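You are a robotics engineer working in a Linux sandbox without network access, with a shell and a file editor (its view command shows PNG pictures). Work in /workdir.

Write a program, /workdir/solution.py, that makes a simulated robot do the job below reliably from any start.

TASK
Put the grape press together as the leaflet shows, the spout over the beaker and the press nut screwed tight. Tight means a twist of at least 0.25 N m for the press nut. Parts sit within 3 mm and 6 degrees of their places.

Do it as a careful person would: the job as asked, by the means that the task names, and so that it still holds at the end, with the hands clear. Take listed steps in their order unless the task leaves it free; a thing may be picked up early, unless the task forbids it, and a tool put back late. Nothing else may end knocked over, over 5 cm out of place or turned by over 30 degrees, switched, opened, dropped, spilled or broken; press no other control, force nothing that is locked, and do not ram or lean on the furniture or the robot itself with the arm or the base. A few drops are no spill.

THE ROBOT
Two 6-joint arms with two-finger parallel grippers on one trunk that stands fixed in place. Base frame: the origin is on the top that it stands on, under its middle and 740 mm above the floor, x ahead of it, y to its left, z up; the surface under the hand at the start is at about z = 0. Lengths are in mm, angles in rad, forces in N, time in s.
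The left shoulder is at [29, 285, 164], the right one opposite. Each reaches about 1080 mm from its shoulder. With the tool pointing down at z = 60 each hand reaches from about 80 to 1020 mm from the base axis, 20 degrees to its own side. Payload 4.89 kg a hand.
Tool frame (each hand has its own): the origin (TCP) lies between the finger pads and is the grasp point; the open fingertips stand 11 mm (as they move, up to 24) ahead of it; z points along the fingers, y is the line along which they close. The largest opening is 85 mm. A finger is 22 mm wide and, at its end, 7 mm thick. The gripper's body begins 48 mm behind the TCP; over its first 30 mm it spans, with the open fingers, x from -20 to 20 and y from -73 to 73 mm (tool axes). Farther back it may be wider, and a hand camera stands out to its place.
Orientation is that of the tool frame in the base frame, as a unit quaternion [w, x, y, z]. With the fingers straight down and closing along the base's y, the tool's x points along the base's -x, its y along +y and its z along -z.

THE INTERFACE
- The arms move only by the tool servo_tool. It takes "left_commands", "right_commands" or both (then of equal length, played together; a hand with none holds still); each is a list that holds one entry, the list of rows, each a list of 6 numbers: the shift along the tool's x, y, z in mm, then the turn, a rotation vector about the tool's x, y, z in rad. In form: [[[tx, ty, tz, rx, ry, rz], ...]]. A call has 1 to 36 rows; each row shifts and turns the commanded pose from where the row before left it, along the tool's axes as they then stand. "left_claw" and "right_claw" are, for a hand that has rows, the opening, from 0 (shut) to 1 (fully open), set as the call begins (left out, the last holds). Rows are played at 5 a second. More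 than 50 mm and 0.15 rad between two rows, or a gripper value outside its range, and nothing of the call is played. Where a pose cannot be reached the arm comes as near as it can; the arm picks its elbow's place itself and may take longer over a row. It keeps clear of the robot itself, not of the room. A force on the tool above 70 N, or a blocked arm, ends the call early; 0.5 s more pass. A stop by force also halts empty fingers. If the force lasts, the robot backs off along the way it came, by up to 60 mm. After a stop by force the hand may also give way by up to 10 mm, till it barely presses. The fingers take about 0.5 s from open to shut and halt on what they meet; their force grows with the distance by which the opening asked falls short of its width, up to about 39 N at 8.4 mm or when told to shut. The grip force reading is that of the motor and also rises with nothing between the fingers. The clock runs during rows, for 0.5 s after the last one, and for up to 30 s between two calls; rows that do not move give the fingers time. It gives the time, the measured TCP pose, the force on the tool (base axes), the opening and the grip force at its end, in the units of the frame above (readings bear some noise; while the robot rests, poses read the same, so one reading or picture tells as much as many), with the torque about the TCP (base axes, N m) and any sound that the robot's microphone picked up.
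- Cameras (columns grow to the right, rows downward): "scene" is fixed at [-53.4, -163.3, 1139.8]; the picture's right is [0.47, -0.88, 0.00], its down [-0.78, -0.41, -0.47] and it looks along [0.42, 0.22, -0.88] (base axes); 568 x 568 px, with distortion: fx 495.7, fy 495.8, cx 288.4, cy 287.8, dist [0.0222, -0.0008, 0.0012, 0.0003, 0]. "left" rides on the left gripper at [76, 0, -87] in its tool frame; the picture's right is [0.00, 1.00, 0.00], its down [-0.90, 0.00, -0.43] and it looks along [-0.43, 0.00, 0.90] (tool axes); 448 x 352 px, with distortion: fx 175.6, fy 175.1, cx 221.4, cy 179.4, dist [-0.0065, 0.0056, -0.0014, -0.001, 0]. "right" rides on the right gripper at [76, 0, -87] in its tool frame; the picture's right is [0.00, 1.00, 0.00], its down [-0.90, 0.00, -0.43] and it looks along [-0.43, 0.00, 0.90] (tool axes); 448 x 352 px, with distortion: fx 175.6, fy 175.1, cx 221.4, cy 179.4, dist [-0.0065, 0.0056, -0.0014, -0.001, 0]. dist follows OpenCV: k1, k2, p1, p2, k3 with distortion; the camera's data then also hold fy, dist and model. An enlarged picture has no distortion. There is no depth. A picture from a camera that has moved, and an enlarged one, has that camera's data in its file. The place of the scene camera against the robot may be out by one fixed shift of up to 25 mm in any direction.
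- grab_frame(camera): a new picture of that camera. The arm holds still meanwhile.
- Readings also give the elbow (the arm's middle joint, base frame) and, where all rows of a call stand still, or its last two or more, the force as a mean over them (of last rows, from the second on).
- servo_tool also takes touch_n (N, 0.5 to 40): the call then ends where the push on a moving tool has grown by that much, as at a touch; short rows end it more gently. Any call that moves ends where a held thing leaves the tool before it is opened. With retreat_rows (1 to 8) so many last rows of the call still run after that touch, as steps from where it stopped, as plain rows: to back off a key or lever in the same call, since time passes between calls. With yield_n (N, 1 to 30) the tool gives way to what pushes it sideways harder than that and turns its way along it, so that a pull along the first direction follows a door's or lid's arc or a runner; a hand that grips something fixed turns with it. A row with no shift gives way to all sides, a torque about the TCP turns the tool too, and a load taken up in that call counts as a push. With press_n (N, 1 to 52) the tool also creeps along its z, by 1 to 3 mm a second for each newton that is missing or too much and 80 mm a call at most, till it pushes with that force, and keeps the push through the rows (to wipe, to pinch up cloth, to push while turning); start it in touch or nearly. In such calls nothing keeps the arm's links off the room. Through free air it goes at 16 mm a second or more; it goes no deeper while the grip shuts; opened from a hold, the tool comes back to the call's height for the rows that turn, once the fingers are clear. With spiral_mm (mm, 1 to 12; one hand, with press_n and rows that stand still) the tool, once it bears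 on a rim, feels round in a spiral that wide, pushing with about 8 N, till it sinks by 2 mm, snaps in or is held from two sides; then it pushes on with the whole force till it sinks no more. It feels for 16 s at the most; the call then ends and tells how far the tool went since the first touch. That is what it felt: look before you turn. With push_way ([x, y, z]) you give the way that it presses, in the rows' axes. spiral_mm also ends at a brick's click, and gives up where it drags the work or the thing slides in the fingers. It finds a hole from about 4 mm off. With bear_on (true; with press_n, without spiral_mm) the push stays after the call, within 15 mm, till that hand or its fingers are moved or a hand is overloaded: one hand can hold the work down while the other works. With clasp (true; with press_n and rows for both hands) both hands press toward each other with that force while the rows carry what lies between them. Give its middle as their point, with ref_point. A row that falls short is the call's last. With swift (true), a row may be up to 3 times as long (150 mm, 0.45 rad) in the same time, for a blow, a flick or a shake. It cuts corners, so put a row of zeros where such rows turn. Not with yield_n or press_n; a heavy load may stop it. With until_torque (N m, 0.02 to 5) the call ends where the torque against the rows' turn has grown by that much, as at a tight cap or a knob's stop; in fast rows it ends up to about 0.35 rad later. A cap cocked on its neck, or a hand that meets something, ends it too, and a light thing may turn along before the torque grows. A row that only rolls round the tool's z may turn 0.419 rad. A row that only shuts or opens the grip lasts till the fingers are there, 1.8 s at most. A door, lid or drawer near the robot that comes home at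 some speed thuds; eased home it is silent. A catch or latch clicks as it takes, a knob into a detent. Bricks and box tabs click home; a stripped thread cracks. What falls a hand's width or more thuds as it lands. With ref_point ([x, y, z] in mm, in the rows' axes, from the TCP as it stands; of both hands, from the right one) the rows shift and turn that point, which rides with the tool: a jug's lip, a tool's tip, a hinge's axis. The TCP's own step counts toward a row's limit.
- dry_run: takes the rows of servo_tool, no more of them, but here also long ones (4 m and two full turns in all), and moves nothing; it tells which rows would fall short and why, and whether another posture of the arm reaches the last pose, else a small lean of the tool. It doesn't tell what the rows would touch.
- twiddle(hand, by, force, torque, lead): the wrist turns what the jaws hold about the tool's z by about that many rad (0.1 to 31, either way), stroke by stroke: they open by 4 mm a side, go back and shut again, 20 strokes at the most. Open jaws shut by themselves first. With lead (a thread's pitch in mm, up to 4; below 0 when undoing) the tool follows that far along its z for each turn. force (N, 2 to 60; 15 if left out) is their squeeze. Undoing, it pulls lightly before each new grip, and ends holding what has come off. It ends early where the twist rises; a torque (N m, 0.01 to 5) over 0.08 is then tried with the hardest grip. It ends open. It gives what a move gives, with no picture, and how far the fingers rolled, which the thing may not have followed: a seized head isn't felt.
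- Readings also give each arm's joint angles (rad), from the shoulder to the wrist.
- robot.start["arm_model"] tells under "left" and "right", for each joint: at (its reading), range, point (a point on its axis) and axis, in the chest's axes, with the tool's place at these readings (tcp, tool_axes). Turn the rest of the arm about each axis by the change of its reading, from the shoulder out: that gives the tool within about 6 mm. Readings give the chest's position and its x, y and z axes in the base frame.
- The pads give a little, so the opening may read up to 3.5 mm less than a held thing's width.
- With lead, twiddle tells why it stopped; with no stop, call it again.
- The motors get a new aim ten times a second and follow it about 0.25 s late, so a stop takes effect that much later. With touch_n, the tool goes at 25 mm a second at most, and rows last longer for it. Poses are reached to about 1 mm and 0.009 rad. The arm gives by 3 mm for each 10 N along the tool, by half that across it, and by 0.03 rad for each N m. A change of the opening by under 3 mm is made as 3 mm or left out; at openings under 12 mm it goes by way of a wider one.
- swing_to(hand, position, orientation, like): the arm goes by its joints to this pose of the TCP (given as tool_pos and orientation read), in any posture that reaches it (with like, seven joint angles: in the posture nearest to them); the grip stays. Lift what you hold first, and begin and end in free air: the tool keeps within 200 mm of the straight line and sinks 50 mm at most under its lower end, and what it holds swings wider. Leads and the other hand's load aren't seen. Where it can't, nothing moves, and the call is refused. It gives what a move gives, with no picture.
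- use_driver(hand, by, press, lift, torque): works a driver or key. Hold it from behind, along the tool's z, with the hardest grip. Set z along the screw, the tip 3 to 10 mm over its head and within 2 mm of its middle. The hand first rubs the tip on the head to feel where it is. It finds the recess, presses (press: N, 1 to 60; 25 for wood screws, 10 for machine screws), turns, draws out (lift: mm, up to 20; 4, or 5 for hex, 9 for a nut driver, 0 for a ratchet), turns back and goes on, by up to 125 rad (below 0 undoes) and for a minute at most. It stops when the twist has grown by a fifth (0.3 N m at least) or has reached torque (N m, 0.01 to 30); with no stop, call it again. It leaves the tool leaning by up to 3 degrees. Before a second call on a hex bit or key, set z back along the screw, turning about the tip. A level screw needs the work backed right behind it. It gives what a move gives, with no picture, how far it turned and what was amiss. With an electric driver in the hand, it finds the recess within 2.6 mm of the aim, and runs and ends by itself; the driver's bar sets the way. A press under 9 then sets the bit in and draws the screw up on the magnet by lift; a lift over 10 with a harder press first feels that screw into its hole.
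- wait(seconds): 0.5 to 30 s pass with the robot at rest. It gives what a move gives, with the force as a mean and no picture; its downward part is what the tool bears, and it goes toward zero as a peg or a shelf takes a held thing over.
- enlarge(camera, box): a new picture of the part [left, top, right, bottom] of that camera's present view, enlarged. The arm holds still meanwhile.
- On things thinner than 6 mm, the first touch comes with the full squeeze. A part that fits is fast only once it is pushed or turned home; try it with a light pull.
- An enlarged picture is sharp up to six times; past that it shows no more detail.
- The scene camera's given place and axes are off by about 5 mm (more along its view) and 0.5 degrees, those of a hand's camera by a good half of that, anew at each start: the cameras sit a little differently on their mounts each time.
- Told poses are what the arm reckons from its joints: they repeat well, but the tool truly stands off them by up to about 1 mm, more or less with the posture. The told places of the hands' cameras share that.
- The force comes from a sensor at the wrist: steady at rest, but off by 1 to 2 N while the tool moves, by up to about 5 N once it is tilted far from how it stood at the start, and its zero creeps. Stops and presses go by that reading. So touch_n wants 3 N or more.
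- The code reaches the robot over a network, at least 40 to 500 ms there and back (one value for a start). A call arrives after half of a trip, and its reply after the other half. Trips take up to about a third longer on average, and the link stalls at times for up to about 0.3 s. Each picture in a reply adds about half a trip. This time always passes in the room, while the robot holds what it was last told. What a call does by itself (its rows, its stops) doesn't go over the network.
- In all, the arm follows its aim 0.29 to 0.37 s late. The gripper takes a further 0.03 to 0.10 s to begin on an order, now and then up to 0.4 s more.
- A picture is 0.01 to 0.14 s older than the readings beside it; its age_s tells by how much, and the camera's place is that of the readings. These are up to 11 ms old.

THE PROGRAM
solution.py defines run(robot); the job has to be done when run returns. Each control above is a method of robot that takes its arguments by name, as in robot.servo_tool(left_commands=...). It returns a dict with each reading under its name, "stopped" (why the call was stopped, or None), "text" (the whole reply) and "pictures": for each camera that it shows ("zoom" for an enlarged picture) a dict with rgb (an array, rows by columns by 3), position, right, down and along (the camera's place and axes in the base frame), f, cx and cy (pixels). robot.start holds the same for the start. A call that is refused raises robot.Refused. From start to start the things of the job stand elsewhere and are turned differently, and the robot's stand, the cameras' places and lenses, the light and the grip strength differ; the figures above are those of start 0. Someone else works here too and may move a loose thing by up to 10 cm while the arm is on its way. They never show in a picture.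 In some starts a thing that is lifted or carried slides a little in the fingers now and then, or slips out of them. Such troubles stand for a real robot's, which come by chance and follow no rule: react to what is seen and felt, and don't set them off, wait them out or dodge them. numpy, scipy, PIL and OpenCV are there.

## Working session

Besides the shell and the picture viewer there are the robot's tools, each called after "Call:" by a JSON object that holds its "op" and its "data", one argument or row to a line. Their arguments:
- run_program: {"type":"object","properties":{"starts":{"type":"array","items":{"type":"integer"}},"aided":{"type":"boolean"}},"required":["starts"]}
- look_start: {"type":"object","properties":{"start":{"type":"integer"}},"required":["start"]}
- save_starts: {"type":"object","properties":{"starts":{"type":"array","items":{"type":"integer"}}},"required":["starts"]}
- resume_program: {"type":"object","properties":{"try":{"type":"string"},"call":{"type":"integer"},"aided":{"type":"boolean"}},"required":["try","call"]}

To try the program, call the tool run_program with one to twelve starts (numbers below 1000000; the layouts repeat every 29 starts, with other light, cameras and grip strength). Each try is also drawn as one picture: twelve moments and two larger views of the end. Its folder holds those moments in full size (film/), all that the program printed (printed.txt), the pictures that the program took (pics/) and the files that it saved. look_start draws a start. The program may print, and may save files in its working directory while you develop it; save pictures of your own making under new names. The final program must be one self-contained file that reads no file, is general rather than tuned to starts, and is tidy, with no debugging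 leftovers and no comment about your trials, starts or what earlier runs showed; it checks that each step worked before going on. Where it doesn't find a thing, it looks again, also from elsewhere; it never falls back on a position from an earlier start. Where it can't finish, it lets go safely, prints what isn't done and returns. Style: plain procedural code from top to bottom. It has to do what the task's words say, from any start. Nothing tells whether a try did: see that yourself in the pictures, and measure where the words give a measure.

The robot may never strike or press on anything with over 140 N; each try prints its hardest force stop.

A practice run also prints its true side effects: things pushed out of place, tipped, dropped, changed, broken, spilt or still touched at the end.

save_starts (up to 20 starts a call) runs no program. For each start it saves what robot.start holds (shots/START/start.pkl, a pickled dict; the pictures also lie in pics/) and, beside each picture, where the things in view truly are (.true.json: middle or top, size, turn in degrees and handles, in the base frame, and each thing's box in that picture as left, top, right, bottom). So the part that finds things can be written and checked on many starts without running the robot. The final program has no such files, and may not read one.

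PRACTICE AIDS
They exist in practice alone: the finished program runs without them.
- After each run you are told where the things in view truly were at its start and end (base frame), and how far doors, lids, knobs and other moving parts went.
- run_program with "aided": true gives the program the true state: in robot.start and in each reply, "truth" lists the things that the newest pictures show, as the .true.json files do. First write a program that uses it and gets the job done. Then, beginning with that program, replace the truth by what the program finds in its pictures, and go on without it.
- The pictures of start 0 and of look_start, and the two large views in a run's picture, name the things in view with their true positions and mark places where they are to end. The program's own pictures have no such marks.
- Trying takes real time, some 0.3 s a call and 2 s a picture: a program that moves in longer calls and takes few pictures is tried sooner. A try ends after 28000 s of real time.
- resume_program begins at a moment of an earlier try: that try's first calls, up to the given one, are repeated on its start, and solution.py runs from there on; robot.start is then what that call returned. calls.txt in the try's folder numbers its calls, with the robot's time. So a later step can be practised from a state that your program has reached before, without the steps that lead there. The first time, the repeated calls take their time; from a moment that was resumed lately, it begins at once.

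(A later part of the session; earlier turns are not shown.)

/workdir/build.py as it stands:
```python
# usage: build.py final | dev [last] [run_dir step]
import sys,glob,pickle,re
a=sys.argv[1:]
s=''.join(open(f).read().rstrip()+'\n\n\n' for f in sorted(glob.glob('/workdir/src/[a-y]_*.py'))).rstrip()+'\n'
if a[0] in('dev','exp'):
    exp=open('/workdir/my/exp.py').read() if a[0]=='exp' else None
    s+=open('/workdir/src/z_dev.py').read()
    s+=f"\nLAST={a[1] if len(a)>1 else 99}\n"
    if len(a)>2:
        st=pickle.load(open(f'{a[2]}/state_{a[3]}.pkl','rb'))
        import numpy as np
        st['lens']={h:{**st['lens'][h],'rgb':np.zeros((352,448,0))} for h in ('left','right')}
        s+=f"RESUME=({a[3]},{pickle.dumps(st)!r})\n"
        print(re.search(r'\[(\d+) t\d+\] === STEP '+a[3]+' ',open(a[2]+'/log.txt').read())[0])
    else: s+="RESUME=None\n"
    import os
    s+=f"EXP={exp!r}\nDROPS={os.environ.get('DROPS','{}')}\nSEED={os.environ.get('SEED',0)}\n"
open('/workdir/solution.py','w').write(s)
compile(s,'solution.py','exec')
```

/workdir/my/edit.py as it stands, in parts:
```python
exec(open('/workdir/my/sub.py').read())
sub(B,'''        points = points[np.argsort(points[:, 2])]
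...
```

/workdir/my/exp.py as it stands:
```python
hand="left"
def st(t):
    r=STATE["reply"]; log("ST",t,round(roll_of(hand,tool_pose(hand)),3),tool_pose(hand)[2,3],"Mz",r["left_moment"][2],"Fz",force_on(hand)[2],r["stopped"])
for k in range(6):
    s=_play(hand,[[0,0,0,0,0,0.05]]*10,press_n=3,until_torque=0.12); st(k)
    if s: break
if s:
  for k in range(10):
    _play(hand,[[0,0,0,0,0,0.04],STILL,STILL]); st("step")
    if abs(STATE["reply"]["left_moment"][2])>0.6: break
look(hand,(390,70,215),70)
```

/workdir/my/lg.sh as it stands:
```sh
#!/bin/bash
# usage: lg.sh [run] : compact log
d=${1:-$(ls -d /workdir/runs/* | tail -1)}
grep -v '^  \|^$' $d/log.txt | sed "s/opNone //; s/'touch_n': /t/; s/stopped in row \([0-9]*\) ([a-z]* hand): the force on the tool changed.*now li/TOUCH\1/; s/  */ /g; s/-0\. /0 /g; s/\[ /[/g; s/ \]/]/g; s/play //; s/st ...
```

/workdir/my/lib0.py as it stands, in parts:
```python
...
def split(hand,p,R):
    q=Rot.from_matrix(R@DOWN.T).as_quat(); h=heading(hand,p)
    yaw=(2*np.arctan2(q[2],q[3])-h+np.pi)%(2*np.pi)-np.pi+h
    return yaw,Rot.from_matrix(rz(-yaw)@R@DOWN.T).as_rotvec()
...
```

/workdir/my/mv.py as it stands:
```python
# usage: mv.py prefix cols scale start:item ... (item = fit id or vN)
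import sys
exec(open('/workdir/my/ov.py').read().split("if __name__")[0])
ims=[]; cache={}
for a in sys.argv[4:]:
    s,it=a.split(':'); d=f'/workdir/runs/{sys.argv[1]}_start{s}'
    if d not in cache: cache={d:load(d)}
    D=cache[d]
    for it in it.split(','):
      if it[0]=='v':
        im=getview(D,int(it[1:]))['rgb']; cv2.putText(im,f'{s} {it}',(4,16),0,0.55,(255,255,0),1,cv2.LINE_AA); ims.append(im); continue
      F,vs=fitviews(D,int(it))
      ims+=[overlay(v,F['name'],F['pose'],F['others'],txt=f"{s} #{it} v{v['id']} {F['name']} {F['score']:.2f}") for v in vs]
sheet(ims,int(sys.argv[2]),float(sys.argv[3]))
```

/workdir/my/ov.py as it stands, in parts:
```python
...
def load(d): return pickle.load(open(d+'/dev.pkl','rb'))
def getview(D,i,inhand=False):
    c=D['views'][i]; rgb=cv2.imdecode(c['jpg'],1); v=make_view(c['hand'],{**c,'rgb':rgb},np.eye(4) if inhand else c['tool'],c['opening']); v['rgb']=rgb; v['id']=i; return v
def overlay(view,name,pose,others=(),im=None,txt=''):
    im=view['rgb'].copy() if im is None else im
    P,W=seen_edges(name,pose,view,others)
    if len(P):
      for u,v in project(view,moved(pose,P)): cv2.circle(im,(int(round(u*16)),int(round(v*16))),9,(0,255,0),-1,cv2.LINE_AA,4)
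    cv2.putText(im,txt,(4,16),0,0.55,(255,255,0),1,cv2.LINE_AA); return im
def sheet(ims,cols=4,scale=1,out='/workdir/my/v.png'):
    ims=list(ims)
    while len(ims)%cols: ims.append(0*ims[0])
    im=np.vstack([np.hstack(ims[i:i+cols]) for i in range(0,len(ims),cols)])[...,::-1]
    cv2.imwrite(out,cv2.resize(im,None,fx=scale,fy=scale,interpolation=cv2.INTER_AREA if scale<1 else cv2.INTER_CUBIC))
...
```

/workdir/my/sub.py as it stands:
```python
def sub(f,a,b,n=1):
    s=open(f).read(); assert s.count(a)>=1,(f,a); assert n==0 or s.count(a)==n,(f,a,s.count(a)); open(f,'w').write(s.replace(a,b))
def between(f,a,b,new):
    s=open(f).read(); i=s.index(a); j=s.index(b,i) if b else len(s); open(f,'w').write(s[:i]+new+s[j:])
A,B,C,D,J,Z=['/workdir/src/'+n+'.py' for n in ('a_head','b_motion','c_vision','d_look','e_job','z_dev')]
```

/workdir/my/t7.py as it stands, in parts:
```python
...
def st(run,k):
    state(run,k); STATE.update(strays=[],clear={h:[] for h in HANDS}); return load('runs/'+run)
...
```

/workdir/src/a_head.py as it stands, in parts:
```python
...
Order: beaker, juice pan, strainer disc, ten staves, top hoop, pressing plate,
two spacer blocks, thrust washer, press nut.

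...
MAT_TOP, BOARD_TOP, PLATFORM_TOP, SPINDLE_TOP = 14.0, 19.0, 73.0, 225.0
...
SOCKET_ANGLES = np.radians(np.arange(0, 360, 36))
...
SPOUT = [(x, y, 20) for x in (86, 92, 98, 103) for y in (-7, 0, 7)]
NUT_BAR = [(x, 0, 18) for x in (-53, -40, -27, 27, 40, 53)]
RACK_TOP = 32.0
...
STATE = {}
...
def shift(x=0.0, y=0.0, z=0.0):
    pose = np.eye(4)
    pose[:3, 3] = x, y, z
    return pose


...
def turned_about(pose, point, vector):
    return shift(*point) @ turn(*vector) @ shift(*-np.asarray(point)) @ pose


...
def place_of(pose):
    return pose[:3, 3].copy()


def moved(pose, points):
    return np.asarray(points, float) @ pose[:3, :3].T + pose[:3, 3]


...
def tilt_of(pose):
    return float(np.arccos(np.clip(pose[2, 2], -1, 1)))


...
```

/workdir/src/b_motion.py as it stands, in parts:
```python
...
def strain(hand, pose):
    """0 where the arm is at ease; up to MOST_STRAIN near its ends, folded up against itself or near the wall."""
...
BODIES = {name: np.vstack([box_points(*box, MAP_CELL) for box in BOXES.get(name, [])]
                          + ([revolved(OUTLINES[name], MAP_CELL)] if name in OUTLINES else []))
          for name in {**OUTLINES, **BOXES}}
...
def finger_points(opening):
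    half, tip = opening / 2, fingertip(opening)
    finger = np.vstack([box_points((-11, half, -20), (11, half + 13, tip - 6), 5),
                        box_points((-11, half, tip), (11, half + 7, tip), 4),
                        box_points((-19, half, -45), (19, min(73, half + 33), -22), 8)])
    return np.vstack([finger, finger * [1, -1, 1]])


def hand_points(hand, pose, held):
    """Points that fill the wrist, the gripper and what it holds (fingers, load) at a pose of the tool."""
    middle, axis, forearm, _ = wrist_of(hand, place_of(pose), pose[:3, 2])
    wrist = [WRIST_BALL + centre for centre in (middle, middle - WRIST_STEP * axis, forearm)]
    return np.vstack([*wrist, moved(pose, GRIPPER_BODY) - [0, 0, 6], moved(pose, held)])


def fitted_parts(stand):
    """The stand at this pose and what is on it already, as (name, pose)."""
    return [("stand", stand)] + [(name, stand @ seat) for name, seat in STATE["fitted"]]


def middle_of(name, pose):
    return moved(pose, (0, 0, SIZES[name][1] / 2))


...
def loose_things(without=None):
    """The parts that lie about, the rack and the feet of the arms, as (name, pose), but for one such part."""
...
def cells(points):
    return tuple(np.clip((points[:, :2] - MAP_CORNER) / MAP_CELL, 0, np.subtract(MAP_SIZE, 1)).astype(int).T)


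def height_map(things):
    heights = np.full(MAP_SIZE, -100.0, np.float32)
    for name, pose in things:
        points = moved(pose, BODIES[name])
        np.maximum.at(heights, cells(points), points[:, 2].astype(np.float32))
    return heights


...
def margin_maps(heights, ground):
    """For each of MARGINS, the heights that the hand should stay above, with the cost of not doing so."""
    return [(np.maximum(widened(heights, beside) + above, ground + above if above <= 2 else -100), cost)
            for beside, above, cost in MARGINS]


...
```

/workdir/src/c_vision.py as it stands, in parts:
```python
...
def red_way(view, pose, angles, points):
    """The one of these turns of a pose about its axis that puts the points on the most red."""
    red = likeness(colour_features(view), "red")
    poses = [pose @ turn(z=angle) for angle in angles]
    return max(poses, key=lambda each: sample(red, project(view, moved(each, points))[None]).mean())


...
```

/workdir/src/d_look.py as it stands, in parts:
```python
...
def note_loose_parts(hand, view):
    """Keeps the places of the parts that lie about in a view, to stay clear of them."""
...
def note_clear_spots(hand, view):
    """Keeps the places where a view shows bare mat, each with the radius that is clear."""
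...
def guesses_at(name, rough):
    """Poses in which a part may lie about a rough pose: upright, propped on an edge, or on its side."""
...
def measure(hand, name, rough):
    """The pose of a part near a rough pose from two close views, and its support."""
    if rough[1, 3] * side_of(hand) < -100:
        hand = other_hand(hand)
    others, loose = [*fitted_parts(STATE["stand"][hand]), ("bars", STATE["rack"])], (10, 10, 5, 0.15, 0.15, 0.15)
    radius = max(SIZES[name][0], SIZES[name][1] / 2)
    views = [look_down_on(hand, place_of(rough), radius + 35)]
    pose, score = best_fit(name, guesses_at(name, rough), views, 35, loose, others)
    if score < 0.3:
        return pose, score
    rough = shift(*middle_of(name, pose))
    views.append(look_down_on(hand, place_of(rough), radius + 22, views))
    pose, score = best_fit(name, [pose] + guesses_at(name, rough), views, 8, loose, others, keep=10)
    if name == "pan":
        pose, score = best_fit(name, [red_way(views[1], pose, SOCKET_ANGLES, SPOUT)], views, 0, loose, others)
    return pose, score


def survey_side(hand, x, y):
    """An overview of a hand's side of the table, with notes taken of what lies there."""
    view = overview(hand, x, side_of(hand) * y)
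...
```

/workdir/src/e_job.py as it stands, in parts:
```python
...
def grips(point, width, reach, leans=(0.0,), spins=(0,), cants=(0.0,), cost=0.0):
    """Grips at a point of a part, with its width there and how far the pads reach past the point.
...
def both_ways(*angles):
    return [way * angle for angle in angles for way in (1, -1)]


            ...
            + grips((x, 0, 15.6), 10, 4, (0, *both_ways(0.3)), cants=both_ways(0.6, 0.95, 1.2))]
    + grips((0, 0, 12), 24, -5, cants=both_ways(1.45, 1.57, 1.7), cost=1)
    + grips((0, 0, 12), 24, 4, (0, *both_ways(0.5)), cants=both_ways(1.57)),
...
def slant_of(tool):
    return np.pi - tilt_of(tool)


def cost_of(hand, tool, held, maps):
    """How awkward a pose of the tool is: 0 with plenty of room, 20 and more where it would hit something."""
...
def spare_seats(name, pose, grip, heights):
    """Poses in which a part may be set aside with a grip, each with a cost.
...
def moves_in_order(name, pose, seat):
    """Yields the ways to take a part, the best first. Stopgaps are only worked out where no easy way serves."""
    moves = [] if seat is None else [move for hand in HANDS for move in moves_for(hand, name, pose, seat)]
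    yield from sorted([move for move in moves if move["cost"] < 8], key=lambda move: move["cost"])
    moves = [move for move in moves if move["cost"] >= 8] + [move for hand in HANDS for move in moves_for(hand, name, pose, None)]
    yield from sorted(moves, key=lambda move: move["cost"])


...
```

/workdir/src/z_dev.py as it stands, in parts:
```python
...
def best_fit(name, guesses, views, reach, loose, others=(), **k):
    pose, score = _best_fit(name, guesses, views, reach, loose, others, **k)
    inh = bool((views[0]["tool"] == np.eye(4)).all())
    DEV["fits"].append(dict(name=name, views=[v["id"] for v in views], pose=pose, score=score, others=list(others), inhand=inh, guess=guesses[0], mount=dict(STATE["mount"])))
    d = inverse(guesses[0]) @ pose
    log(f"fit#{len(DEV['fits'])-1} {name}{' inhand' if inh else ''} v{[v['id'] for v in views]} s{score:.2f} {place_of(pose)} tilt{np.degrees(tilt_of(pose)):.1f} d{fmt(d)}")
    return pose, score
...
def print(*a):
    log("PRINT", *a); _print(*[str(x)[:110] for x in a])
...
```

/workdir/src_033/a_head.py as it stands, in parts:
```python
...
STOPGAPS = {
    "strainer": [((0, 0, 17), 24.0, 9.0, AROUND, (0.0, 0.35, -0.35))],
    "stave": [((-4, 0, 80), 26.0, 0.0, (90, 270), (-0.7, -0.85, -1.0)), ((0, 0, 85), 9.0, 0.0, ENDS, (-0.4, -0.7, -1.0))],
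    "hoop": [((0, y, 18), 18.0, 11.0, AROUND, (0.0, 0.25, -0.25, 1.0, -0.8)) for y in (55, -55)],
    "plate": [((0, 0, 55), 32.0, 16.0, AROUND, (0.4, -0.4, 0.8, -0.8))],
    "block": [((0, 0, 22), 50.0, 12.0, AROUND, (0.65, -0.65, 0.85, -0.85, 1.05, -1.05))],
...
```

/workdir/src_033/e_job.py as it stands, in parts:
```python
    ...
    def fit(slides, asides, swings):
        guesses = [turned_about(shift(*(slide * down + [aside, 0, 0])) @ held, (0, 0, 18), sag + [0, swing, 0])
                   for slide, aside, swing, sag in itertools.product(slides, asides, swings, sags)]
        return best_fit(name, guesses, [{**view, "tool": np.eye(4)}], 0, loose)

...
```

```bash
cd /workdir && cat > my/t9.py <<'E'
exec(open('/workdir/my/t7.py').read().split("if __name__")[0])
D=st('033_start103',19)
others=[*fitted_parts(STATE["stand"]['left']), ("bars", STATE["rack"])]; loose=(10, 10, 5, 0.15, 0.15, 0.15)
ims=[]
for a,b,r in ((150,151,(309,190)),(156,157,(310,190)),(162,163,(310,189)),(164,165,(353,193)),(167,168,(314,187))):
    views=[getview(D,a),getview(D,b)]; t=time.time()
    pose,s=best_fit('nut',guesses_at('nut',shift(*r,36)),views[:1],35,loose,others); print(round(s,2),middle_of('nut',pose),pose[:3,2],end=' | ')
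    pose,s=best_fit('nut',[pose]+guesses_at('nut',shift(*middle_of('nut',pose))),views,8,loose,others,keep=10); print(round(s,2),middle_of('nut',pose),pose[:3,2],pose[:3,0],round(time.time()-t,1))
    ims+=[overlay(v,'nut',pose,others) for v in views]
sheet(ims[:8],4,0.9)
E
python3 my/t9.py; cat shots/16/pics/*left*.true.json 2>/dev/null | head -50; ls shots/16 shots/16/pics
```

```text
0.72 [334.51 172.06  13.43] [-0.04  1.   -0.04] | 0.74 [333.83 179.35  17.21] [ 0.01 -0.98 -0.18] [ 0.99  0.04 -0.15] 8.8
0.69 [336.73 172.81  23.87] [-0.04  1.   -0.06] | 0.73 [334.25 179.67  17.03] [ 0.01 -0.98 -0.18] [ 0.99  0.04 -0.15] 8.3
0.66 [334.77 171.66  12.43] [-0.05  1.   -0.04] | 0.72 [333.65 179.24  19.12] [ 0.01 -0.98 -0.18] [ 0.99  0.04 -0.15] 8.0
0.67 [333.83 172.78  16.05] [-0.04  0.99 -0.13] | 0.69 [333.71 179.75  15.77] [ 0.02 -0.99 -0.17] [ 0.99  0.04 -0.11] 8.1
0.65 [334.61 174.87   6.95] [-0.09 -0.99  0.1 ] | 0.58 [333.69 179.27  14.33] [ 0.01 -0.99 -0.14] [ 0.98  0.04 -0.19] 8.7
{"time_s": 0.0, "things": [{"name": "press stand", "centre": [350.0, 70.0, 112.0], "size": [190.0, 270.0, 225.0], "yaw": -90.0, "tilt": 0, "foot_top_z": [0.0, 225.0], "box": [133, -1, 240, 105]}, {"name": "juice pan", "centre": [442.0, 411.0, 27.0], "size": [157.0, 186.0, 26.0], "yaw": -174.0, "tilt": 0, "foot_top_z": [14.0, 40.0], "box": [308, 34, 409, 124]}, {"name": "top hoop", "centre": [239.0, 513.0, 18.0], "size": [130.0, 130.0, 18.0], "yaw": -165.0, "tilt": 9, "foot_top_z": [0.0, 37.0]}, {"name": "enamel beaker", "centre": [503.0, 252.0, 38.0], "size": [52.0, 52.0, 47.0], "yaw": 71.0, "tilt": 0, "foot_top_z": [14.0, 61.0], "box": [263, 101, 293, 129]}, {"name": "thrust washer", "centre": [250.0, 310.0, 25.0], "size": [41.0, 39.0, 5.0], "yaw": -90.0, "tilt": 0, "foot_top_z": [22.0, 27.0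]}, {"name": "stave", "centre": [436.0, -98.0, 64.0], "size": [26.0, 9.0, 100.0], "yaw": -89.0, "tilt": 0, "foot_top_z": [14.0, 114.0], "box": [70, 72, 116, 83]}, {"name": "stave", "centre": [437.0, -154.0, 64.0], "size": [26.0, 9.0, 100.0], "yaw": -89.0, "tilt": 0, "foot_top_z": [14.0, 114.0], "box": [34, 72, 89, 83]}, {"name": "stave", "centre": [438.0, -210.0, 64.0], "size": [26.0, 9.0, 100.0], "yaw": -89.0, "tilt": 0, "foot_top_z": [14.0, 114.0], "box": [-2, 72, 61, 84]}, {"name": "stave", "centre": [439.0, -266.0, 64.0], "size": [26.0, 9.0, 100.0], "yaw": -89.0, "tilt": 0, "foot_top_z": [14.0, 114.0], "box": [-11, 73, 34, 83]}, {"name": "stave", "centre": [440.0, -322.0, 64.0], "size": [26.0, 9.0, 100.0], "yaw": -89.0, "tilt": 0, "foot_top_z": [14.0, 114.0], "box": [-11, 81, 6, 84]}, {"name": "stave", "centre": [491.0, -97.0, 64.0], "size": [26.0, 9.0, 100.0], "yaw": -89.0, "tilt": 0, "foot_top_z": [14.0, 114.0], "box": [82, 106, 123, 115]}, {"name": "stave", "centre": [492.0, -153.0, 64.0], "size": [26.0, 9.0, 100.0], "yaw": -89.0, "tilt": 0, "foot_top_z": [14.0, 114.0], "box": [50, 106, 96, 115]}, {"name": "stave", "centre": [493.0, -209.0, 64.0], "size": [26.0, 9.0, 100.0], "yaw": -89.0, "tilt": 0, "foot_top_z": [14.0, 114.0], "box": [17, 106, 71, 116]}, {"name": "stave", "centre": [494.0, -265.0, 64.0], "size": [26.0, 9.0, 100.0], "yaw": -89.0, "tilt": 0, "foot_top_z": [14.0, 114.0], "box": [-10, 106, 44, 116]}, {"name": "stave", "centre": [495.0, -321.0, 64.0], "size": [26.0, 9.0, 100.0], "yaw": -89.0, "tilt": 0, "foot_top_z": [14.0, 114.0], "box": [-10, 107, 18, 110]}, {"name": "strainer disc", "centre": [334.0, -131.0, 23.0], "size": [85.0, 85.0, 17.0], "yaw": 159.0, "tilt": 0, "foot_top_z": [14.0, 31.0], "box": [52, -3, 103, 45]}]}shots/16:
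pics
start.pkl

shots/16/pics:
000_left.json
000_left.png
000_left.true.json
000_right.json
000_right.png
000_right.true.json
000_scene.json
000_scene.png
000_scene.true.json
```

View /workdir/my/v.png

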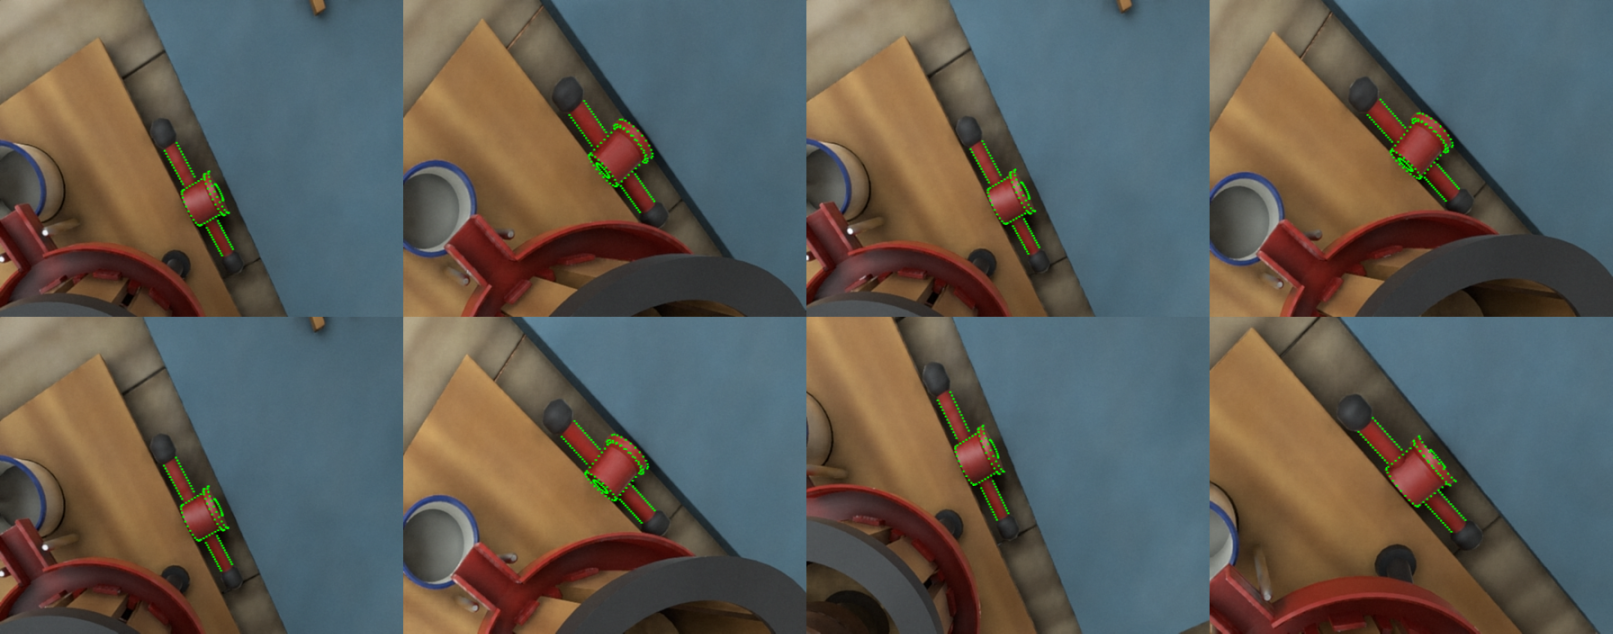

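```bash
cd /workdir && python3 - <<'E'
import json
for t in json.load(open('shots/16/pics/000_scene.true.json'))['things']:
    if t['name'] in('press nut',) or 'mat' in t['name']: print(t)
exec(open('my/sub.py').read())
sub(D,'''        pose, score = best_fit(name, [red_way(views[1], pose, SOCKET_ANGLES, SPOUT)], views, 0, loose, others)
    return pose, score
''','''        pose, score = best_fit(name, [red_way(views[1], pose, SOCKET_ANGLES, SPOUT)], views, 0, loose, others)
    if name == "nut":
        guesses = [turned_about(pose, moved(pose, NUT_BAR).mean(0), angle * pose[:3, 0]) for angle in np.arange(6) * np.pi / 3]
        pose, score = best_fit(name, guesses, views, 0, loose, others, keep=6)
    return pose, score
''')
sub(A,"NUT_BAR = [(x, 0, 18)","NUT_BAR = [(x, 0, 16)")
E
cat > my/t8.py <<'E'
exec(open('/workdir/my/t7.py').read().split("if __name__")[0])
D=st('033_start103',1); v=getview(D,19); note_loose_parts('left',v); note_clear_spots('left',v); print([(round(r),p[:2,3].round()) for r,p in STATE['clear']['left']])
views=[getview(D,150),getview(D,151)]; others=[*fitted_parts(STATE["stand"]['left']), ("bars", STATE["rack"])]; loose=(10, 10, 5, 0.15, 0.15, 0.15)
pose,s=best_fit('nut',guesses_at('nut',shift(334,179,17)),views,8,loose,others,keep=10); print(s,middle_of('nut',pose),tilt_of(pose))
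guesses = [turned_about(pose, moved(pose, NUT_BAR).mean(0), angle * pose[:3, 0]) for angle in np.arange(6) * np.pi / 3]
pose,s=best_fit('nut',guesses,views,0,loose,others,keep=6); print(s,middle_of('nut',pose),tilt_of(pose))
for m in itertools.islice(moves_in_order('nut',pose,None),12):
    a=m['pose']@m['grip']; b=m['seats'][0]
    print('    ',m['hand'],f"c{m['cost']:.1f} w{m['width']} at",place_of(a).round(),'z',a[:3,2].round(1),'y',a[:3,1].round(1),'put',place_of(b).round(),f"tilt{tilt_of(b):.2f} slant{slant_of(b@m['grip']):.2f}",len(m['seats']))
E
python3 my/t8.py
```

```text
[(76, array([342., 276.])), (72, array([290., 392.])), (66, array([382., 266.])), (59, array([332., 316.])), (57, array([422., 258.])), (57, array([314., 358.]))]
0.5325966724243291 [334.29 172.27  16.72] 1.611071220974406
0.5498341644592767 [334.18 172.31  16.54] 1.603978402311803
     right c11.4 w10 at [304. 187.  37.] z [-0.1 -0.6 -0.8] y [-0.1  0.8 -0.6] put [342. 272.  19.] tilt0.35 slant0.60 3
     right c11.4 w10 at [304. 187.  37.] z [-0.1 -0.6 -0.8] y [ 0.1 -0.8  0.6] put [338. 278.  19.] tilt0.35 slant0.60 3
     right c11.5 w10 at [298. 186.  37.] z [ 0.2 -0.6 -0.8] y [ 0.1 -0.8  0.6] put [338. 278.  19.] tilt0.35 slant0.63 3
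     right c11.5 w10 at [298. 186.  37.] z [ 0.2 -0.6 -0.8] y [-0.1  0.8 -0.6] put [340. 273.  19.] tilt0.35 slant0.63 3
     left c12.5 w10 at [310. 187.  35.] z [-0.4 -0.6 -0.7] y [-0.1  0.8 -0.6] put [341. 272.  19.] tilt0.35 slant0.63 3
     left c13.1 w10 at [304. 187.  37.] z [-0.1 -0.6 -0.8] y [-0.1  0.8 -0.6] put [342. 272.  19.] tilt0.35 slant0.60 3
     right c13.8 w10 at [305. 183.  39.] z [-0.1 -0.4 -0.9] y [ 0.1 -0.9  0.4] put [378. 268.  19.] tilt0.35 slant0.85 3
     right c13.9 w10 at [310. 187.  35.] z [-0.4 -0.6 -0.7] y [ 0.1 -0.8  0.6] put [338. 277.  19.] tilt0.35 slant0.63 3
     right c13.9 w10 at [299. 182.  39.] z [ 0.2 -0.4 -0.9] y [ 0.1 -0.9  0.4] put [418. 260.  19.] tilt0.35 slant0.87 3
     left c14.0 w10 at [305. 183.  39.] z [-0.1 -0.4 -0.9] y [-0.1  0.9 -0.4] put [340. 273.  19.] tilt0.35 slant0.85 3
     right c14.0 w10 at [310. 187.  35.] z [-0.4 -0.6 -0.7] y [-0.1  0.8 -0.6] put [339. 273.  19.] tilt0.35 slant0.63 3
     right c14.2 w10 at [299. 182.  39.] z [ 0.2 -0.4 -0.9] y [-0.1  0.9 -0.4] put [340. 272.  19.] tilt0.35 slant0.87 3
```

```bash
cd /workdir && cat >> my/t8.py <<'E'
print(pose[:3,:3].T)
ims=[overlay(v,'nut',pose,others) for v in views]
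print(STATE['mount'])
for g in guesses:
    p,s=best_fit('nut',[g],views,4,loose,others); print(round(s,2),middle_of('nut',p),p[:3,2])
sheet(ims,2,1.5)
E
python3 my/t8.py | tail -12
```

```text
     right c14.0 w10 at [310. 187.  35.] z [-0.4 -0.6 -0.7] y [-0.1  0.8 -0.6] put [339. 273.  19.] tilt0.35 slant0.63 3
     right c14.2 w10 at [299. 182.  39.] z [ 0.2 -0.4 -0.9] y [-0.1  0.9 -0.4] put [340. 272.  19.] tilt0.35 slant0.87 3
[[ 0.99  0.03 -0.14]
 [-0.14 -0.04 -0.99]
 [-0.04  1.   -0.03]]
{'left': array([ 2.66,  0.27, -1.35,  0.  ,  0.  ,  0.  ]), 'right': array([ 1.41, -0.7 ,  3.28, -0.  , -0.  ,  0.01])}
0.55 [334.18 172.31  16.54] [-0.04  1.   -0.03]
0.46 [334.45 174.6   13.48] [0.11 0.33 0.94]
0.46 [336.   177.36  15.81] [ 0.08 -0.4   0.91]
0.74 [334.19 179.37  17.19] [ 0.01 -0.98 -0.18]
0.49 [335.87 177.16  20.08] [-0.11 -0.38 -0.92]
0.56 [334.32 174.25  20.06] [-0.14  0.43 -0.89]
```

View /workdir/my/v.png

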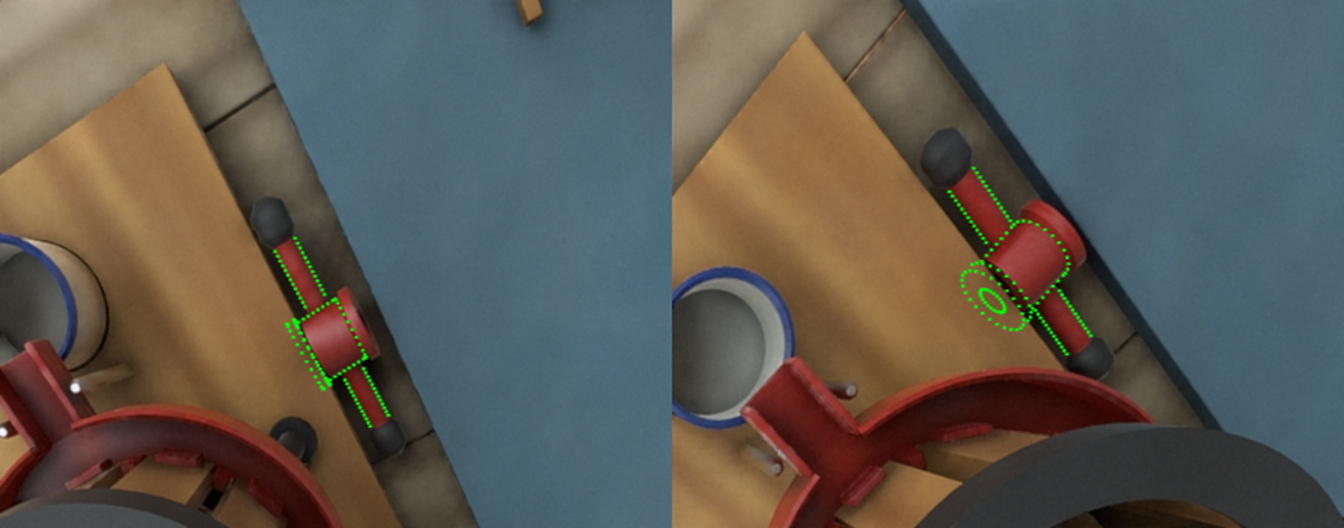

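```bash
cd /workdir && python3 - <<'E'
exec(open('my/sub.py').read())
between(D,'''    if name == "nut":
        guesses = [turned_about''','''    return pose, score


def survey_side''','''    if name == "nut":
        flipped = turned_about(pose, moved(pose, NUT_BAR).mean(0), np.pi * pose[:3, 0])
        pose, score = max((pose, score), best_fit(name, [flipped], views, 4, loose, others), key=lambda fit: fit[1])
''')
E
cat > my/t8.py <<'E'
exec(open('/workdir/my/t7.py').read().split("if __name__")[0])
D=st('033_start103',1); v=getview(D,19); note_loose_parts('left',v); note_clear_spots('left',v); print([(round(r),p[:2,3].round()) for r,p in STATE['clear']['left']])
views=[getview(D,150),getview(D,151)]; others=[*fitted_parts(STATE["stand"]['left']), ("bars", STATE["rack"])]; loose=(10, 10, 5, 0.15, 0.15, 0.15)
pose,s=best_fit('nut',guesses_at('nut',shift(334,179,17)),views,8,loose,others,keep=10); print(s,middle_of('nut',pose),tilt_of(pose))
flipped = turned_about(pose, moved(pose, NUT_BAR).mean(0), np.pi * pose[:3, 0])
pose,s=best_fit('nut',[flipped],views,4,loose,others,keep=6); print(s,middle_of('nut',pose),tilt_of(pose), moved(pose,BODIES['nut'])[:,2].min())
for m in itertools.islice(moves_in_order('nut',pose,None),14):
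    a=m['pose']@m['grip']; b=m['seats'][0]
    print('    ',m['hand'],f"c{m['cost']:.1f} w{m['width']} r{m['reach']} at",place_of(a).round(),'z',a[:3,2].round(1),'y',a[:3,1].round(1),'put',place_of(b).round(),f"tilt{tilt_of(b):.2f} slant{slant_of(b@m['grip']):.2f}",len(m['seats']))
print(STATE['stand']['left'])
E
python3 my/t8.py
```

```text
[(76, array([342., 276.])), (72, array([290., 392.])), (66, array([382., 266.])), (59, array([332., 316.])), (57, array([422., 258.])), (57, array([314., 358.]))]
0.5325966724243291 [334.29 172.27  16.72] 1.611071220974406
0.7447084619440277 [334.19 179.37  17.19] 1.7494720123552372 -1.7100828158635863
[[  1.    -0.     0.   389.41]
 [  0.     1.     0.    69.34]
 [ -0.    -0.     1.     0.03]
 [  0.     0.     0.     1.  ]]
```

```bash
cd /workdir && cat >> my/t8.py <<'E'
name='nut';hand='left'
press, things = fitted_parts(STATE["stand"][hand]), loose_things((name, pose))
print([(n,place_of(p).round()) for n,p in things if n!='stave'])
heights = height_map(press + things)
taking = margin_maps(heights, min(MAT_TOP, moved(pose, BODIES[name])[:, 2].min()))
for way in STOPGAPS['nut']:
    if way['width']==24:
        tool=pose@way['grip']; f=finger_points(38)
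        if slant_of(tool)<1:
            pts=hand_points(hand,tool,f); bad=pts[:,2]<taking[0][0][cells(pts)]
            print(way['reach'],round(slant_of(tool),2),round(strain(hand,tool),2),round(cost_of(hand,tool,f,taking),1),pts[bad][:3].round(), len(spare_seats(name,pose,way['grip'],heights)))
E
python3 my/t8.py | tail -12
```

```text
 [363. 124.  71.]
 [362. 125.  63.]] 186
-5 0.15 0.0 23.5 [[363. 125.  70.]] 186
4 0.23 0.0 23.5 [[366. 100.  70.]
 [365. 101.  62.]
 [355. 101.  64.]] 186
4 0.67 0.0 25.1 [[411. 101.  66.]
 [406. 102.  59.]
 [402. 103.  53.]] 195
4 0.39 0.0 23.6 [[331. 160.  16.]
 [327. 161.  14.]
 [323. 161.  13.]] 194
```

```bash
cd /workdir && python3 - <<'E'
exec(open('my/sub.py').read())
sub(J,"+ grips((0, 0, 12), 24, -5, cants=both_ways(1.45, 1.57, 1.7), cost=1)","+ grips((0, 0, 12), 24, -5, (0, *both_ways(0.3)), cants=both_ways(1.45, 1.57, 1.7), cost=1)")
E
python3 my/t8.py | head -18
```

```text
[(76, array([342., 276.])), (72, array([290., 392.])), (66, array([382., 266.])), (59, array([332., 316.])), (57, array([422., 258.])), (57, array([314., 358.]))]
0.5325966724243291 [334.29 172.27  16.72] 1.611071220974406
0.7447084619440277 [334.19 179.37  17.19] 1.7494720123552372 -1.7100828158635863
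     left c15.6 w24 r-5 at [330. 178.  46.] z [ 0.2  0.1 -1. ] y [-0.   1.   0.1] put [344. 288.  40.] tilt1.57 slant0.12 3
     right c16.6 w24 r-5 at [330. 178.  46.] z [ 0.2  0.1 -1. ] y [-0.   1.   0.1] put [333. 285.  40.] tilt1.57 slant0.12 3
     right c16.7 w24 r-5 at [330. 178.  46.] z [ 0.2  0.1 -1. ] y [ 0.  -1.  -0.1] put [350. 268.  40.] tilt1.57 slant0.12 3
     left c17.3 w24 r-5 at [330. 178.  46.] z [ 0.2  0.1 -1. ] y [ 0.  -1.  -0.1] put [339. 265.  40.] tilt1.57 slant0.12 3
[[  1.    -0.     0.   389.41]
 [  0.     1.     0.    69.34]
 [ -0.    -0.     1.     0.03]
 [  0.     0.     0.     1.  ]]
[('washer', array([250., 308.,  20.])), ('hoop', array([240., 508.,  20.])), ('beaker', array([504., 250.,  20.])), ('pan', array([444., 404.,  20.])), ('collar', array([ 60., 420.,   0.])), ('collar', array([  60., -420.,    0.])), ('bars', array([ 464., -210.,   13.]))]
-5 0.33 0.0 23.6 [[366.  90.  69.]
 [365.  93.  61.]
 [356.  90.  70.]] 186
-5 0.23 0.0 23.5 [[346. 153.  17.]
 [363. 124.  71.]
 [362. 125.  63.]] 186
```

```bash
cd /workdir && DROPS='{"stave":0.6}' SEED=1 python3 build.py dev 8
```

```text
(no output)
```

Call:
{"op": "run_program", "data": {
  "starts": [16,5]
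}}

```text
start 16: the program ran to its end; ended at 520 s after 373 calls; force stops 0; side effects: none; picture: runs/034_start16/film.png
truly, at the start (base frame, mm): press stand middle [350.0, 70.0, 112.0], turned -90.0 degrees; juice pan middle [442.0, 411.0, 27.0], turned -174.0 degrees; top hoop middle [239.0, 513.0, 18.0], turned -165.0 degrees; enamel beaker middle [503.0, 252.0, 38.0], turned 71.0 degrees; thrust washer middle [250.0, 310.0, 25.0], turned -90.0 degrees; stave middle [436.0, -98.0, 64.0], turned -89.0 degrees; stave middle [437.0, -154.0, 64.0], turned -89.0 degrees; stave middle [438.0, -210.0, 64.0], turned -89.0 degrees; stave middle [439.0, -266.0, 64.0], turned -89.0 degrees; stave middle [440.0, -322.0, 64.0], turned -89.0 degrees; stave middle [491.0, -97.0, 64.0], turned -89.0 degrees; stave middle [492.0, -153.0, 64.0], turned -89.0 degrees; stave middle [493.0, -209.0, 64.0], turned -89.0 degrees; stave middle [494.0, -265.0, 64.0], turned -89.0 degrees; stave middle [495.0, -321.0, 64.0], turned -89.0 degrees; strainer disc middle [334.0, -131.0, 23.0], turned 159.0 degrees
truly, at the end (base frame, mm): press stand middle [350.0, 70.0, 112.0], turned -90.0 degrees; juice pan middle [375.0, 71.0, 87.0], turned -90.0 degrees; enamel beaker middle [264.0, 69.0, 39.0], turned 71.0 degrees; thrust washer middle [250.0, 310.0, 25.0], turned -90.0 degrees; stave middle [436.0, -98.0, 64.0], turned -89.0 degrees; stave middle [437.0, -154.0, 64.0], turned -89.0 degrees; stave middle [438.0, -210.0, 64.0], turned -89.0 degrees; stave middle [439.0, -266.0, 64.0], turned -89.0 degrees; stave middle [440.0, -322.0, 64.0], turned -89.0 degrees; stave middle [491.0, -97.0, 64.0], turned -89.0 degrees; stave middle [406.0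, 21.0, 129.0], turned -162.0 degrees; stave middle [373.0, 21.0, 129.0], turned 162.0 degrees; stave middle [347.0, 40.0, 129.0], turned -54.0 degrees; stave middle [337.0, 71.0, 129.0], turned 90.0 degrees; strainer disc middle [390.0, 70.0, 92.0], turned -134.0 degrees; pressing plate middle [343.0, -297.0, 42.0], turned 175.0 degrees
stave: dropped for a test
stave: dropped for a test
The press is put together and its nut is tight.

start 5: the program ran to its end; ended at 555 s after 347 calls; force stops 0; side effects: none; picture: runs/034_start5/film.png
truly, at the start (base frame, mm): press stand middle [300.0, -5.0, 112.0], turned -88.0 degrees; juice pan middle [423.0, 330.0, 27.0], turned 4.0 degrees; enamel beaker middle [497.0, 119.0, 32.0], turned -73.0 degrees; stave middle [450.0, -205.0, 64.0], turned -93.0 degrees; stave middle [447.0, -261.0, 64.0], turned -93.0 degrees; stave middle [444.0, -317.0, 64.0], turned -93.0 degrees; stave middle [440.0, -373.0, 64.0], turned -93.0 degrees; stave middle [437.0, -429.0, 64.0], turned -93.0 degrees; stave middle [505.0, -208.0, 64.0], turned -93.0 degrees; stave middle [502.0, -264.0, 64.0], turned -93.0 degrees; stave middle [498.0, -320.0, 64.0], turned -93.0 degrees; stave middle [495.0, -376.0, 64.0], turned -93.0 degrees; stave middle [492.0, -432.0, 64.0], turned -93.0 degrees; strainer disc middle [353.0, -227.0, 23.0], turned -93.0 degrees; pressing plate middle [291.0, -469.0, 40.0], turned 2.0 degrees; spacer block middle [210.0, -276.0, 25.0], turned 42.0 degrees
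truly, at the end (base frame, mm): press stand middle [300.0, -5.0, 112.0], turned -88.0 degrees; juice pan middle [326.0, -5.0, 87.0], turned -88.0 degrees; top hoop middle [227.0, 365.0, 23.0], turned -165.0 degrees; enamel beaker middle [214.0, -8.0, 39.0], turned -53.0 degrees; thrust washer middle [240.0, 226.0, 25.0], turned -86.0 degrees; stave middle [450.0, -205.0, 64.0], turned -93.0 degrees; stave middle [447.0, -261.0, 64.0], turned -93.0 degrees; stave middle [444.0, -317.0, 64.0], turned -93.0 degrees; stave middle [440.0, -373.0, 64.0], turned -93.0 degrees; stave middle [437.0, -429.0, 64.0], turned -93.0 degrees; stave middle [505.0, -208.0, 64.0], turned -93.0 degrees; stave middle [359.0, -54.0, 129.0], turned -160.0 degrees; stave middle [326.0, -55.0, 129.0], turned -16.0 degrees; stave middle [300.0, -36.0, 129.0], turned 128.0 degrees; stave middle [289.0, -6.0, 129.0], turned 92.0 degrees; strainer disc middle [340.0, -4.0, 92.0], turned -2.0 degrees
stave: dropped for a test
stave: dropped for a test
The press is put together and its nut is tight.
```

```bash
cd /workdir; for s in 16 5; do echo == $s; my/lg.sh runs/034_start$s | grep -E "STEP|PRINT|DROP|plan |stray|count|RECOVER|GOFAIL|wall|fit#[0-9]* nut|end;" | cut -c1-220; done
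```

```text
== 16
[2 t3] === STEP 0 stand 0
[57 t77] fit#3 nut v[23] s0.70 [334.8 161.3 24.] tilt97.3 d[-17.7 -31.9 10.] rv[-97.2 -3.6 -0.2]
[60 t81] fit#4 nut v[23, 24] s0.72 [333.8 192. 17.4] tilt100.6 d[0. 2.7 31.2] rv[-161.4 -14.3 0.7]
[60 t81] fit#5 nut v[23, 24] s0.53 [334.6 161. 15.3] tilt93.3 d[-0.1 -3.7 1.2] rv[-14. 0.1 -0.5]
[62 t81] plan left nut STOPGAP c15.6 dry2 cpu0.4 at[329.3 178.4 43.7] z[0.2 0.1 -1.] roll-0.5 strain0.0 put[341.3 280.7 68.9] z[0 -0.1 -1.] roll0.2
[65 t86] fit#6 nut v[25] s0.74 [334.6 191.5 17.6] tilt99.9 d[0.7 0.4 0.4] rv[-0.7 0 0.2]
[78 t110] wall 679.0 rack [464.2 -210.2 13.4] rv[0.1 0.2 91.1]
[78 t110] === STEP 1 beaker 0
[88 t120] plan left beaker c2.4 dry2 cpu0.4 at[504.3 251.7 55.5] z[0.3 0. -1.] roll-0.1 strain0.0 put[265.7 69.8 57.] z[0.3 0 -1.] roll-0.8
[112 t154] === STEP 2 pan 0
[122 t163] plan left pan c1.4 dry2 cpu0.1 at[385.8 343.3 45.5] z[0. 0 -1.] roll1.0 strain0.0 put[435.4 6.6 105.1] z[0. 0. -1.] roll-1.2
[151 t209] === STEP 3 strainer 0
[162 t223] plan right strainer c2.9 dry2 cpu0.2 at[323.9 -127.4 45.2] z[0.6 -0.2 -0.8] roll1.2 strain0.0 put[382.7 62.6 112.] z[0.5 0.5 -0.8] roll-0.0
[189 t266] === STEP 4 stave 0
[191 t266] plan right stave c2.8 dry2 cpu0.2 at[494.2 -321.6 126.4] z[0 0 -1.] roll1.5 strain0.0 put[337.5 70.6 191.5] z[0. 0 -1.] roll-0.7
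[201 t284] DROP stave row 1 of 30 [494.9 -321.1 182.1]
[202 t285] PRINT stave: dropped for a test
[202 t285] RECOVER right stave load 22.8 [494.9 -321.3 243.7] from [493.2 -320.1 13.6]
[224 t310] count 10 fitted 0 v 57 0.75 0.65 0.74 0.70 0.62 0.69 0.73 0.69 0.69 0.65
[226 t310] plan right stave c3.0 dry2 cpu0.1 at[495.4 -322.1 126.4] z[0. 0 -1.] roll-1.7 strain0.0 put[337.5 70.6 191.5] z[0. 0 -1.] roll2.4
[253 t352] === STEP 5 stave 1
[255 t352] plan right stave c2.9 dry2 cpu0.2 at[493.8 -265.5 126.1] z[0. 0. -1.] roll-1.5 strain0.0 put[347.6 40. 191.6] z[0. 0 -1.] roll-1.4
[282 t392] === STEP 6 stave 2
[284 t392] plan right stave c2.9 dry2 cpu0.1 at[492.7 -209.6 126.1] z[0 0. -1.] roll-1.4 strain0.0 put[373.7 21.1 191.6] z[0. 0 -1.] roll1.0
[308 t428] === STEP 7 stave 3
[310 t428] plan right stave c3.0 dry2 cpu0.1 at[491.8 -153.3 126.] z[0 0. -1.] roll-1.3 strain0.0 put[406. 21.1 191.6] z[0. 0 -1.] roll0.4
[320 t445] DROP stave row 1 of 20 [491.6 -152.1 181.6]
[321 t446] PRINT stave: dropped for a test
[321 t446] RECOVER right stave load 22.8 [491.7 -151.9 242.5] from [491.7 -151.7 13.2]
[343 t472] count 7 fitted 3 v 83 0.70 0.64 0.69 0.67 0.71 0.69 0.71
[346 t478] plan left stave c3.8 dry3 cpu0.2 at[491.9 -153.1 126.3] z[0. 0 -1.] roll0.8 strain0.0 put[405.4 20.8 191.5] z[0. 0. -1.] roll2.2
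[372 t513] PRINT The press is put together and its nut is tight.
[373 t520] end; real 758 s
== 5
[2 t3] === STEP 0 stand 0
[54 t87] wall 583.0 rack [468.5 -319. 13.8] rv[0.3 0.1 86.8]
[54 t87] === STEP 1 beaker 0
[63 t99] plan left beaker c2.8 dry2 cpu0.3 at[498.6 110.3 46.4] z[0.2 0.4 -0.9] roll-0.2 strain0.0 put[216.2 -7.7 56.8] z[0.3 0. -1.] roll-1.1
[90 t142] === STEP 2 pan 0
[100 t153] plan left pan c1.4 dry2 cpu0.2 at[361.5 294.4 46.3] z[0. 0 -1.] roll0.9 strain0.0 put[292.1 58. 105.] z[0. 0. -1.] roll1.8
[126 t199] === STEP 3 strainer 0
[137 t216] plan right strainer c2.8 dry2 cpu0.2 at[345.1 -220. 46.4] z[0.5 -0.5 -0.8] roll1.5 strain0.0 put[332.5 -11.5 112.] z[0.4 0.5 -0.8] roll-0.1
[164 t265] === STEP 4 stave 0
[166 t265] plan right stave c2.8 dry2 cpu0.2 at[490.4 -432.6 126.4] z[0 0. -1.] roll1.3 strain0.0 put[288.4 -6.6 191.6] z[0 0 -1.] roll-0.8
[174 t281] DROP stave row 1 of 32 [492.4 -432. 182.3]
[175 t283] PRINT stave: dropped for a test
[175 t283] RECOVER right stave load 22.8 [492.3 -432.2 244.] from [491.3 -431.6 13.8]
[197 t313] count 10 fitted 0 v 54 0.72 0.71 0.74 0.66 0.65 0.74 0.69 0.68 0.63 0.65
[199 t313] plan right stave c3.0 dry2 cpu0.1 at[490.4 -432.2 126.] z[0. 0. -1.] roll-1.8 strain0.0 put[288.4 -6.6 191.6] z[0 0 -1.] roll2.3
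[225 t358] === STEP 5 stave 1
[227 t358] plan right stave c2.9 dry2 cpu0.2 at[494.6 -376.5 126.3] z[0 0. -1.] roll1.4 strain0.0 put[299.4 -37. 191.6] z[0 0 -1.] roll-1.5
[253 t403] === STEP 6 stave 2
[255 t403] plan right stave c2.9 dry2 cpu0.2 at[497.8 -320.4 126.4] z[0 0. -1.] roll1.6 strain0.0 put[326.2 -55. 191.7] z[0 0 -1.] roll0.9
[281 t448] === STEP 7 stave 3
[283 t448] plan right stave c2.8 dry2 cpu0.1 at[500.7 -264.3 126.6] z[0. 0. -1.] roll-1.5 strain0.0 put[358.4 -53.8 191.6] z[0 0 -1.] roll0.3
[293 t468] DROP stave row 1 of 21 [501.4 -263.6 182.9]
[294 t469] PRINT stave: dropped for a test
[294 t469] RECOVER right stave load 22.8 [501.6 -264.1 243.3] from [501.1 -263.1 13.7]
[316 t499] count 7 fitted 3 v 80 0.64 0.62 0.74 0.71 0.67 0.69 0.67
[319 t505] plan left stave c4.1 dry3 cpu0.2 at[500.4 -264.3 127.1] z[0. 0. -1.] roll0.8 strain0.0 put[358.8 -53.6 191.5] z[0. 0. -1.] roll2.0
[346 t547] PRINT The press is put together and its nut is tight.
[347 t555] end; real 790 s
```

```bash
cd /workdir && grep -n "rng" solution.py | cut -c1-200; python3 - <<'E'
import numpy as np,pickle
for s in (16,5):
    st=pickle.load(open(f'runs/034_start{s}/state_1.pkl','rb'))
    r=np.random.default_rng(int(1000*st['lens']['left']['f'])+1)
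    print([round(r.random(),2) for _ in range(4)], r.integers(1,30), [round(r.random(),2) for _ in range(3)], r.integers(1,21))
E
my/lg.sh runs/034_start16 | sed -n '/fit#6 nut/,/wall/p' | cut -c1-200;  my/lg.sh runs/034_start16 | grep "loose" | cut -c1-200; python3 my/mv.py 034 4 0.9 16:4,6,v26,v27,v28,v29,v30
```

```text
950:    chance = np.random.default_rng(len(STATE["tried"]))
1928:        rows = rows_through(hand, route(hand, tool_pose(hand), end, load), 40.0); k = int(DEV["rng"].integers(1, len(rows)))
1935:    DEV.setdefault("rng", np.random.default_rng(int(1000 * STATE["lens"]["left"]["f"]) + SEED))
1936:    DEV["drop"] = DEV["rng"].random() < DROPS.get(name, 0)
[0.3, 0.01, 0.4, 0.58] 1 [0.85, 0.81, 0.57] 1
[0.3, 0.01, 0.4, 0.58] 1 [0.85, 0.81, 0.57] 1
[65 t86] fit#6 nut v[25] s0.74 [334.6 191.5 17.6] tilt99.9 d[0.7 0.4 0.4] rv[-0.7 0 0.2]
[67 t90] settle n2 [0.5 0.2 0] [-1.5 2.9 2.6]
[68 t92] left n4 {t5.0} -> [329.9 177.4 45.2] F[0.7 0.6 1.1] w38.3 g0.0 TOUCH4 
[70 t94] left n1 op0.0 {} -> [330.1 177.5 46.2] F[0. 0.1 0.8] w24.4 g29.7 
[75 t105] left n16 {t5.0} -> [341.2 280.4 65.5] F[-1.3 0.1 1.4] w24.1 g30.1 
[76 t106] left n1 op34.1 {} -> [341.4 280. 64.5] F[0. 0.1 0.2] w33.7 g0.2 
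[78 t110] wall 679.0 rack [464.2 -210.2 13.4] rv[0.1 0.2 91.1]
[51 t68] loose v21 str1.5(334,-132)
[54 t73] loose v22 str1.5(334,-132) bea1.4(502,251) pan1.3(444,405)
[80 t111] loose v26 str1.5(334,-132) bea1.5(503,252) pan1.3(445,406)
[114 t157] loose v35 str1.5(334,-132) pan1.3(444,406)
[154 t216] loose v44 str1.4(333,-132)
```

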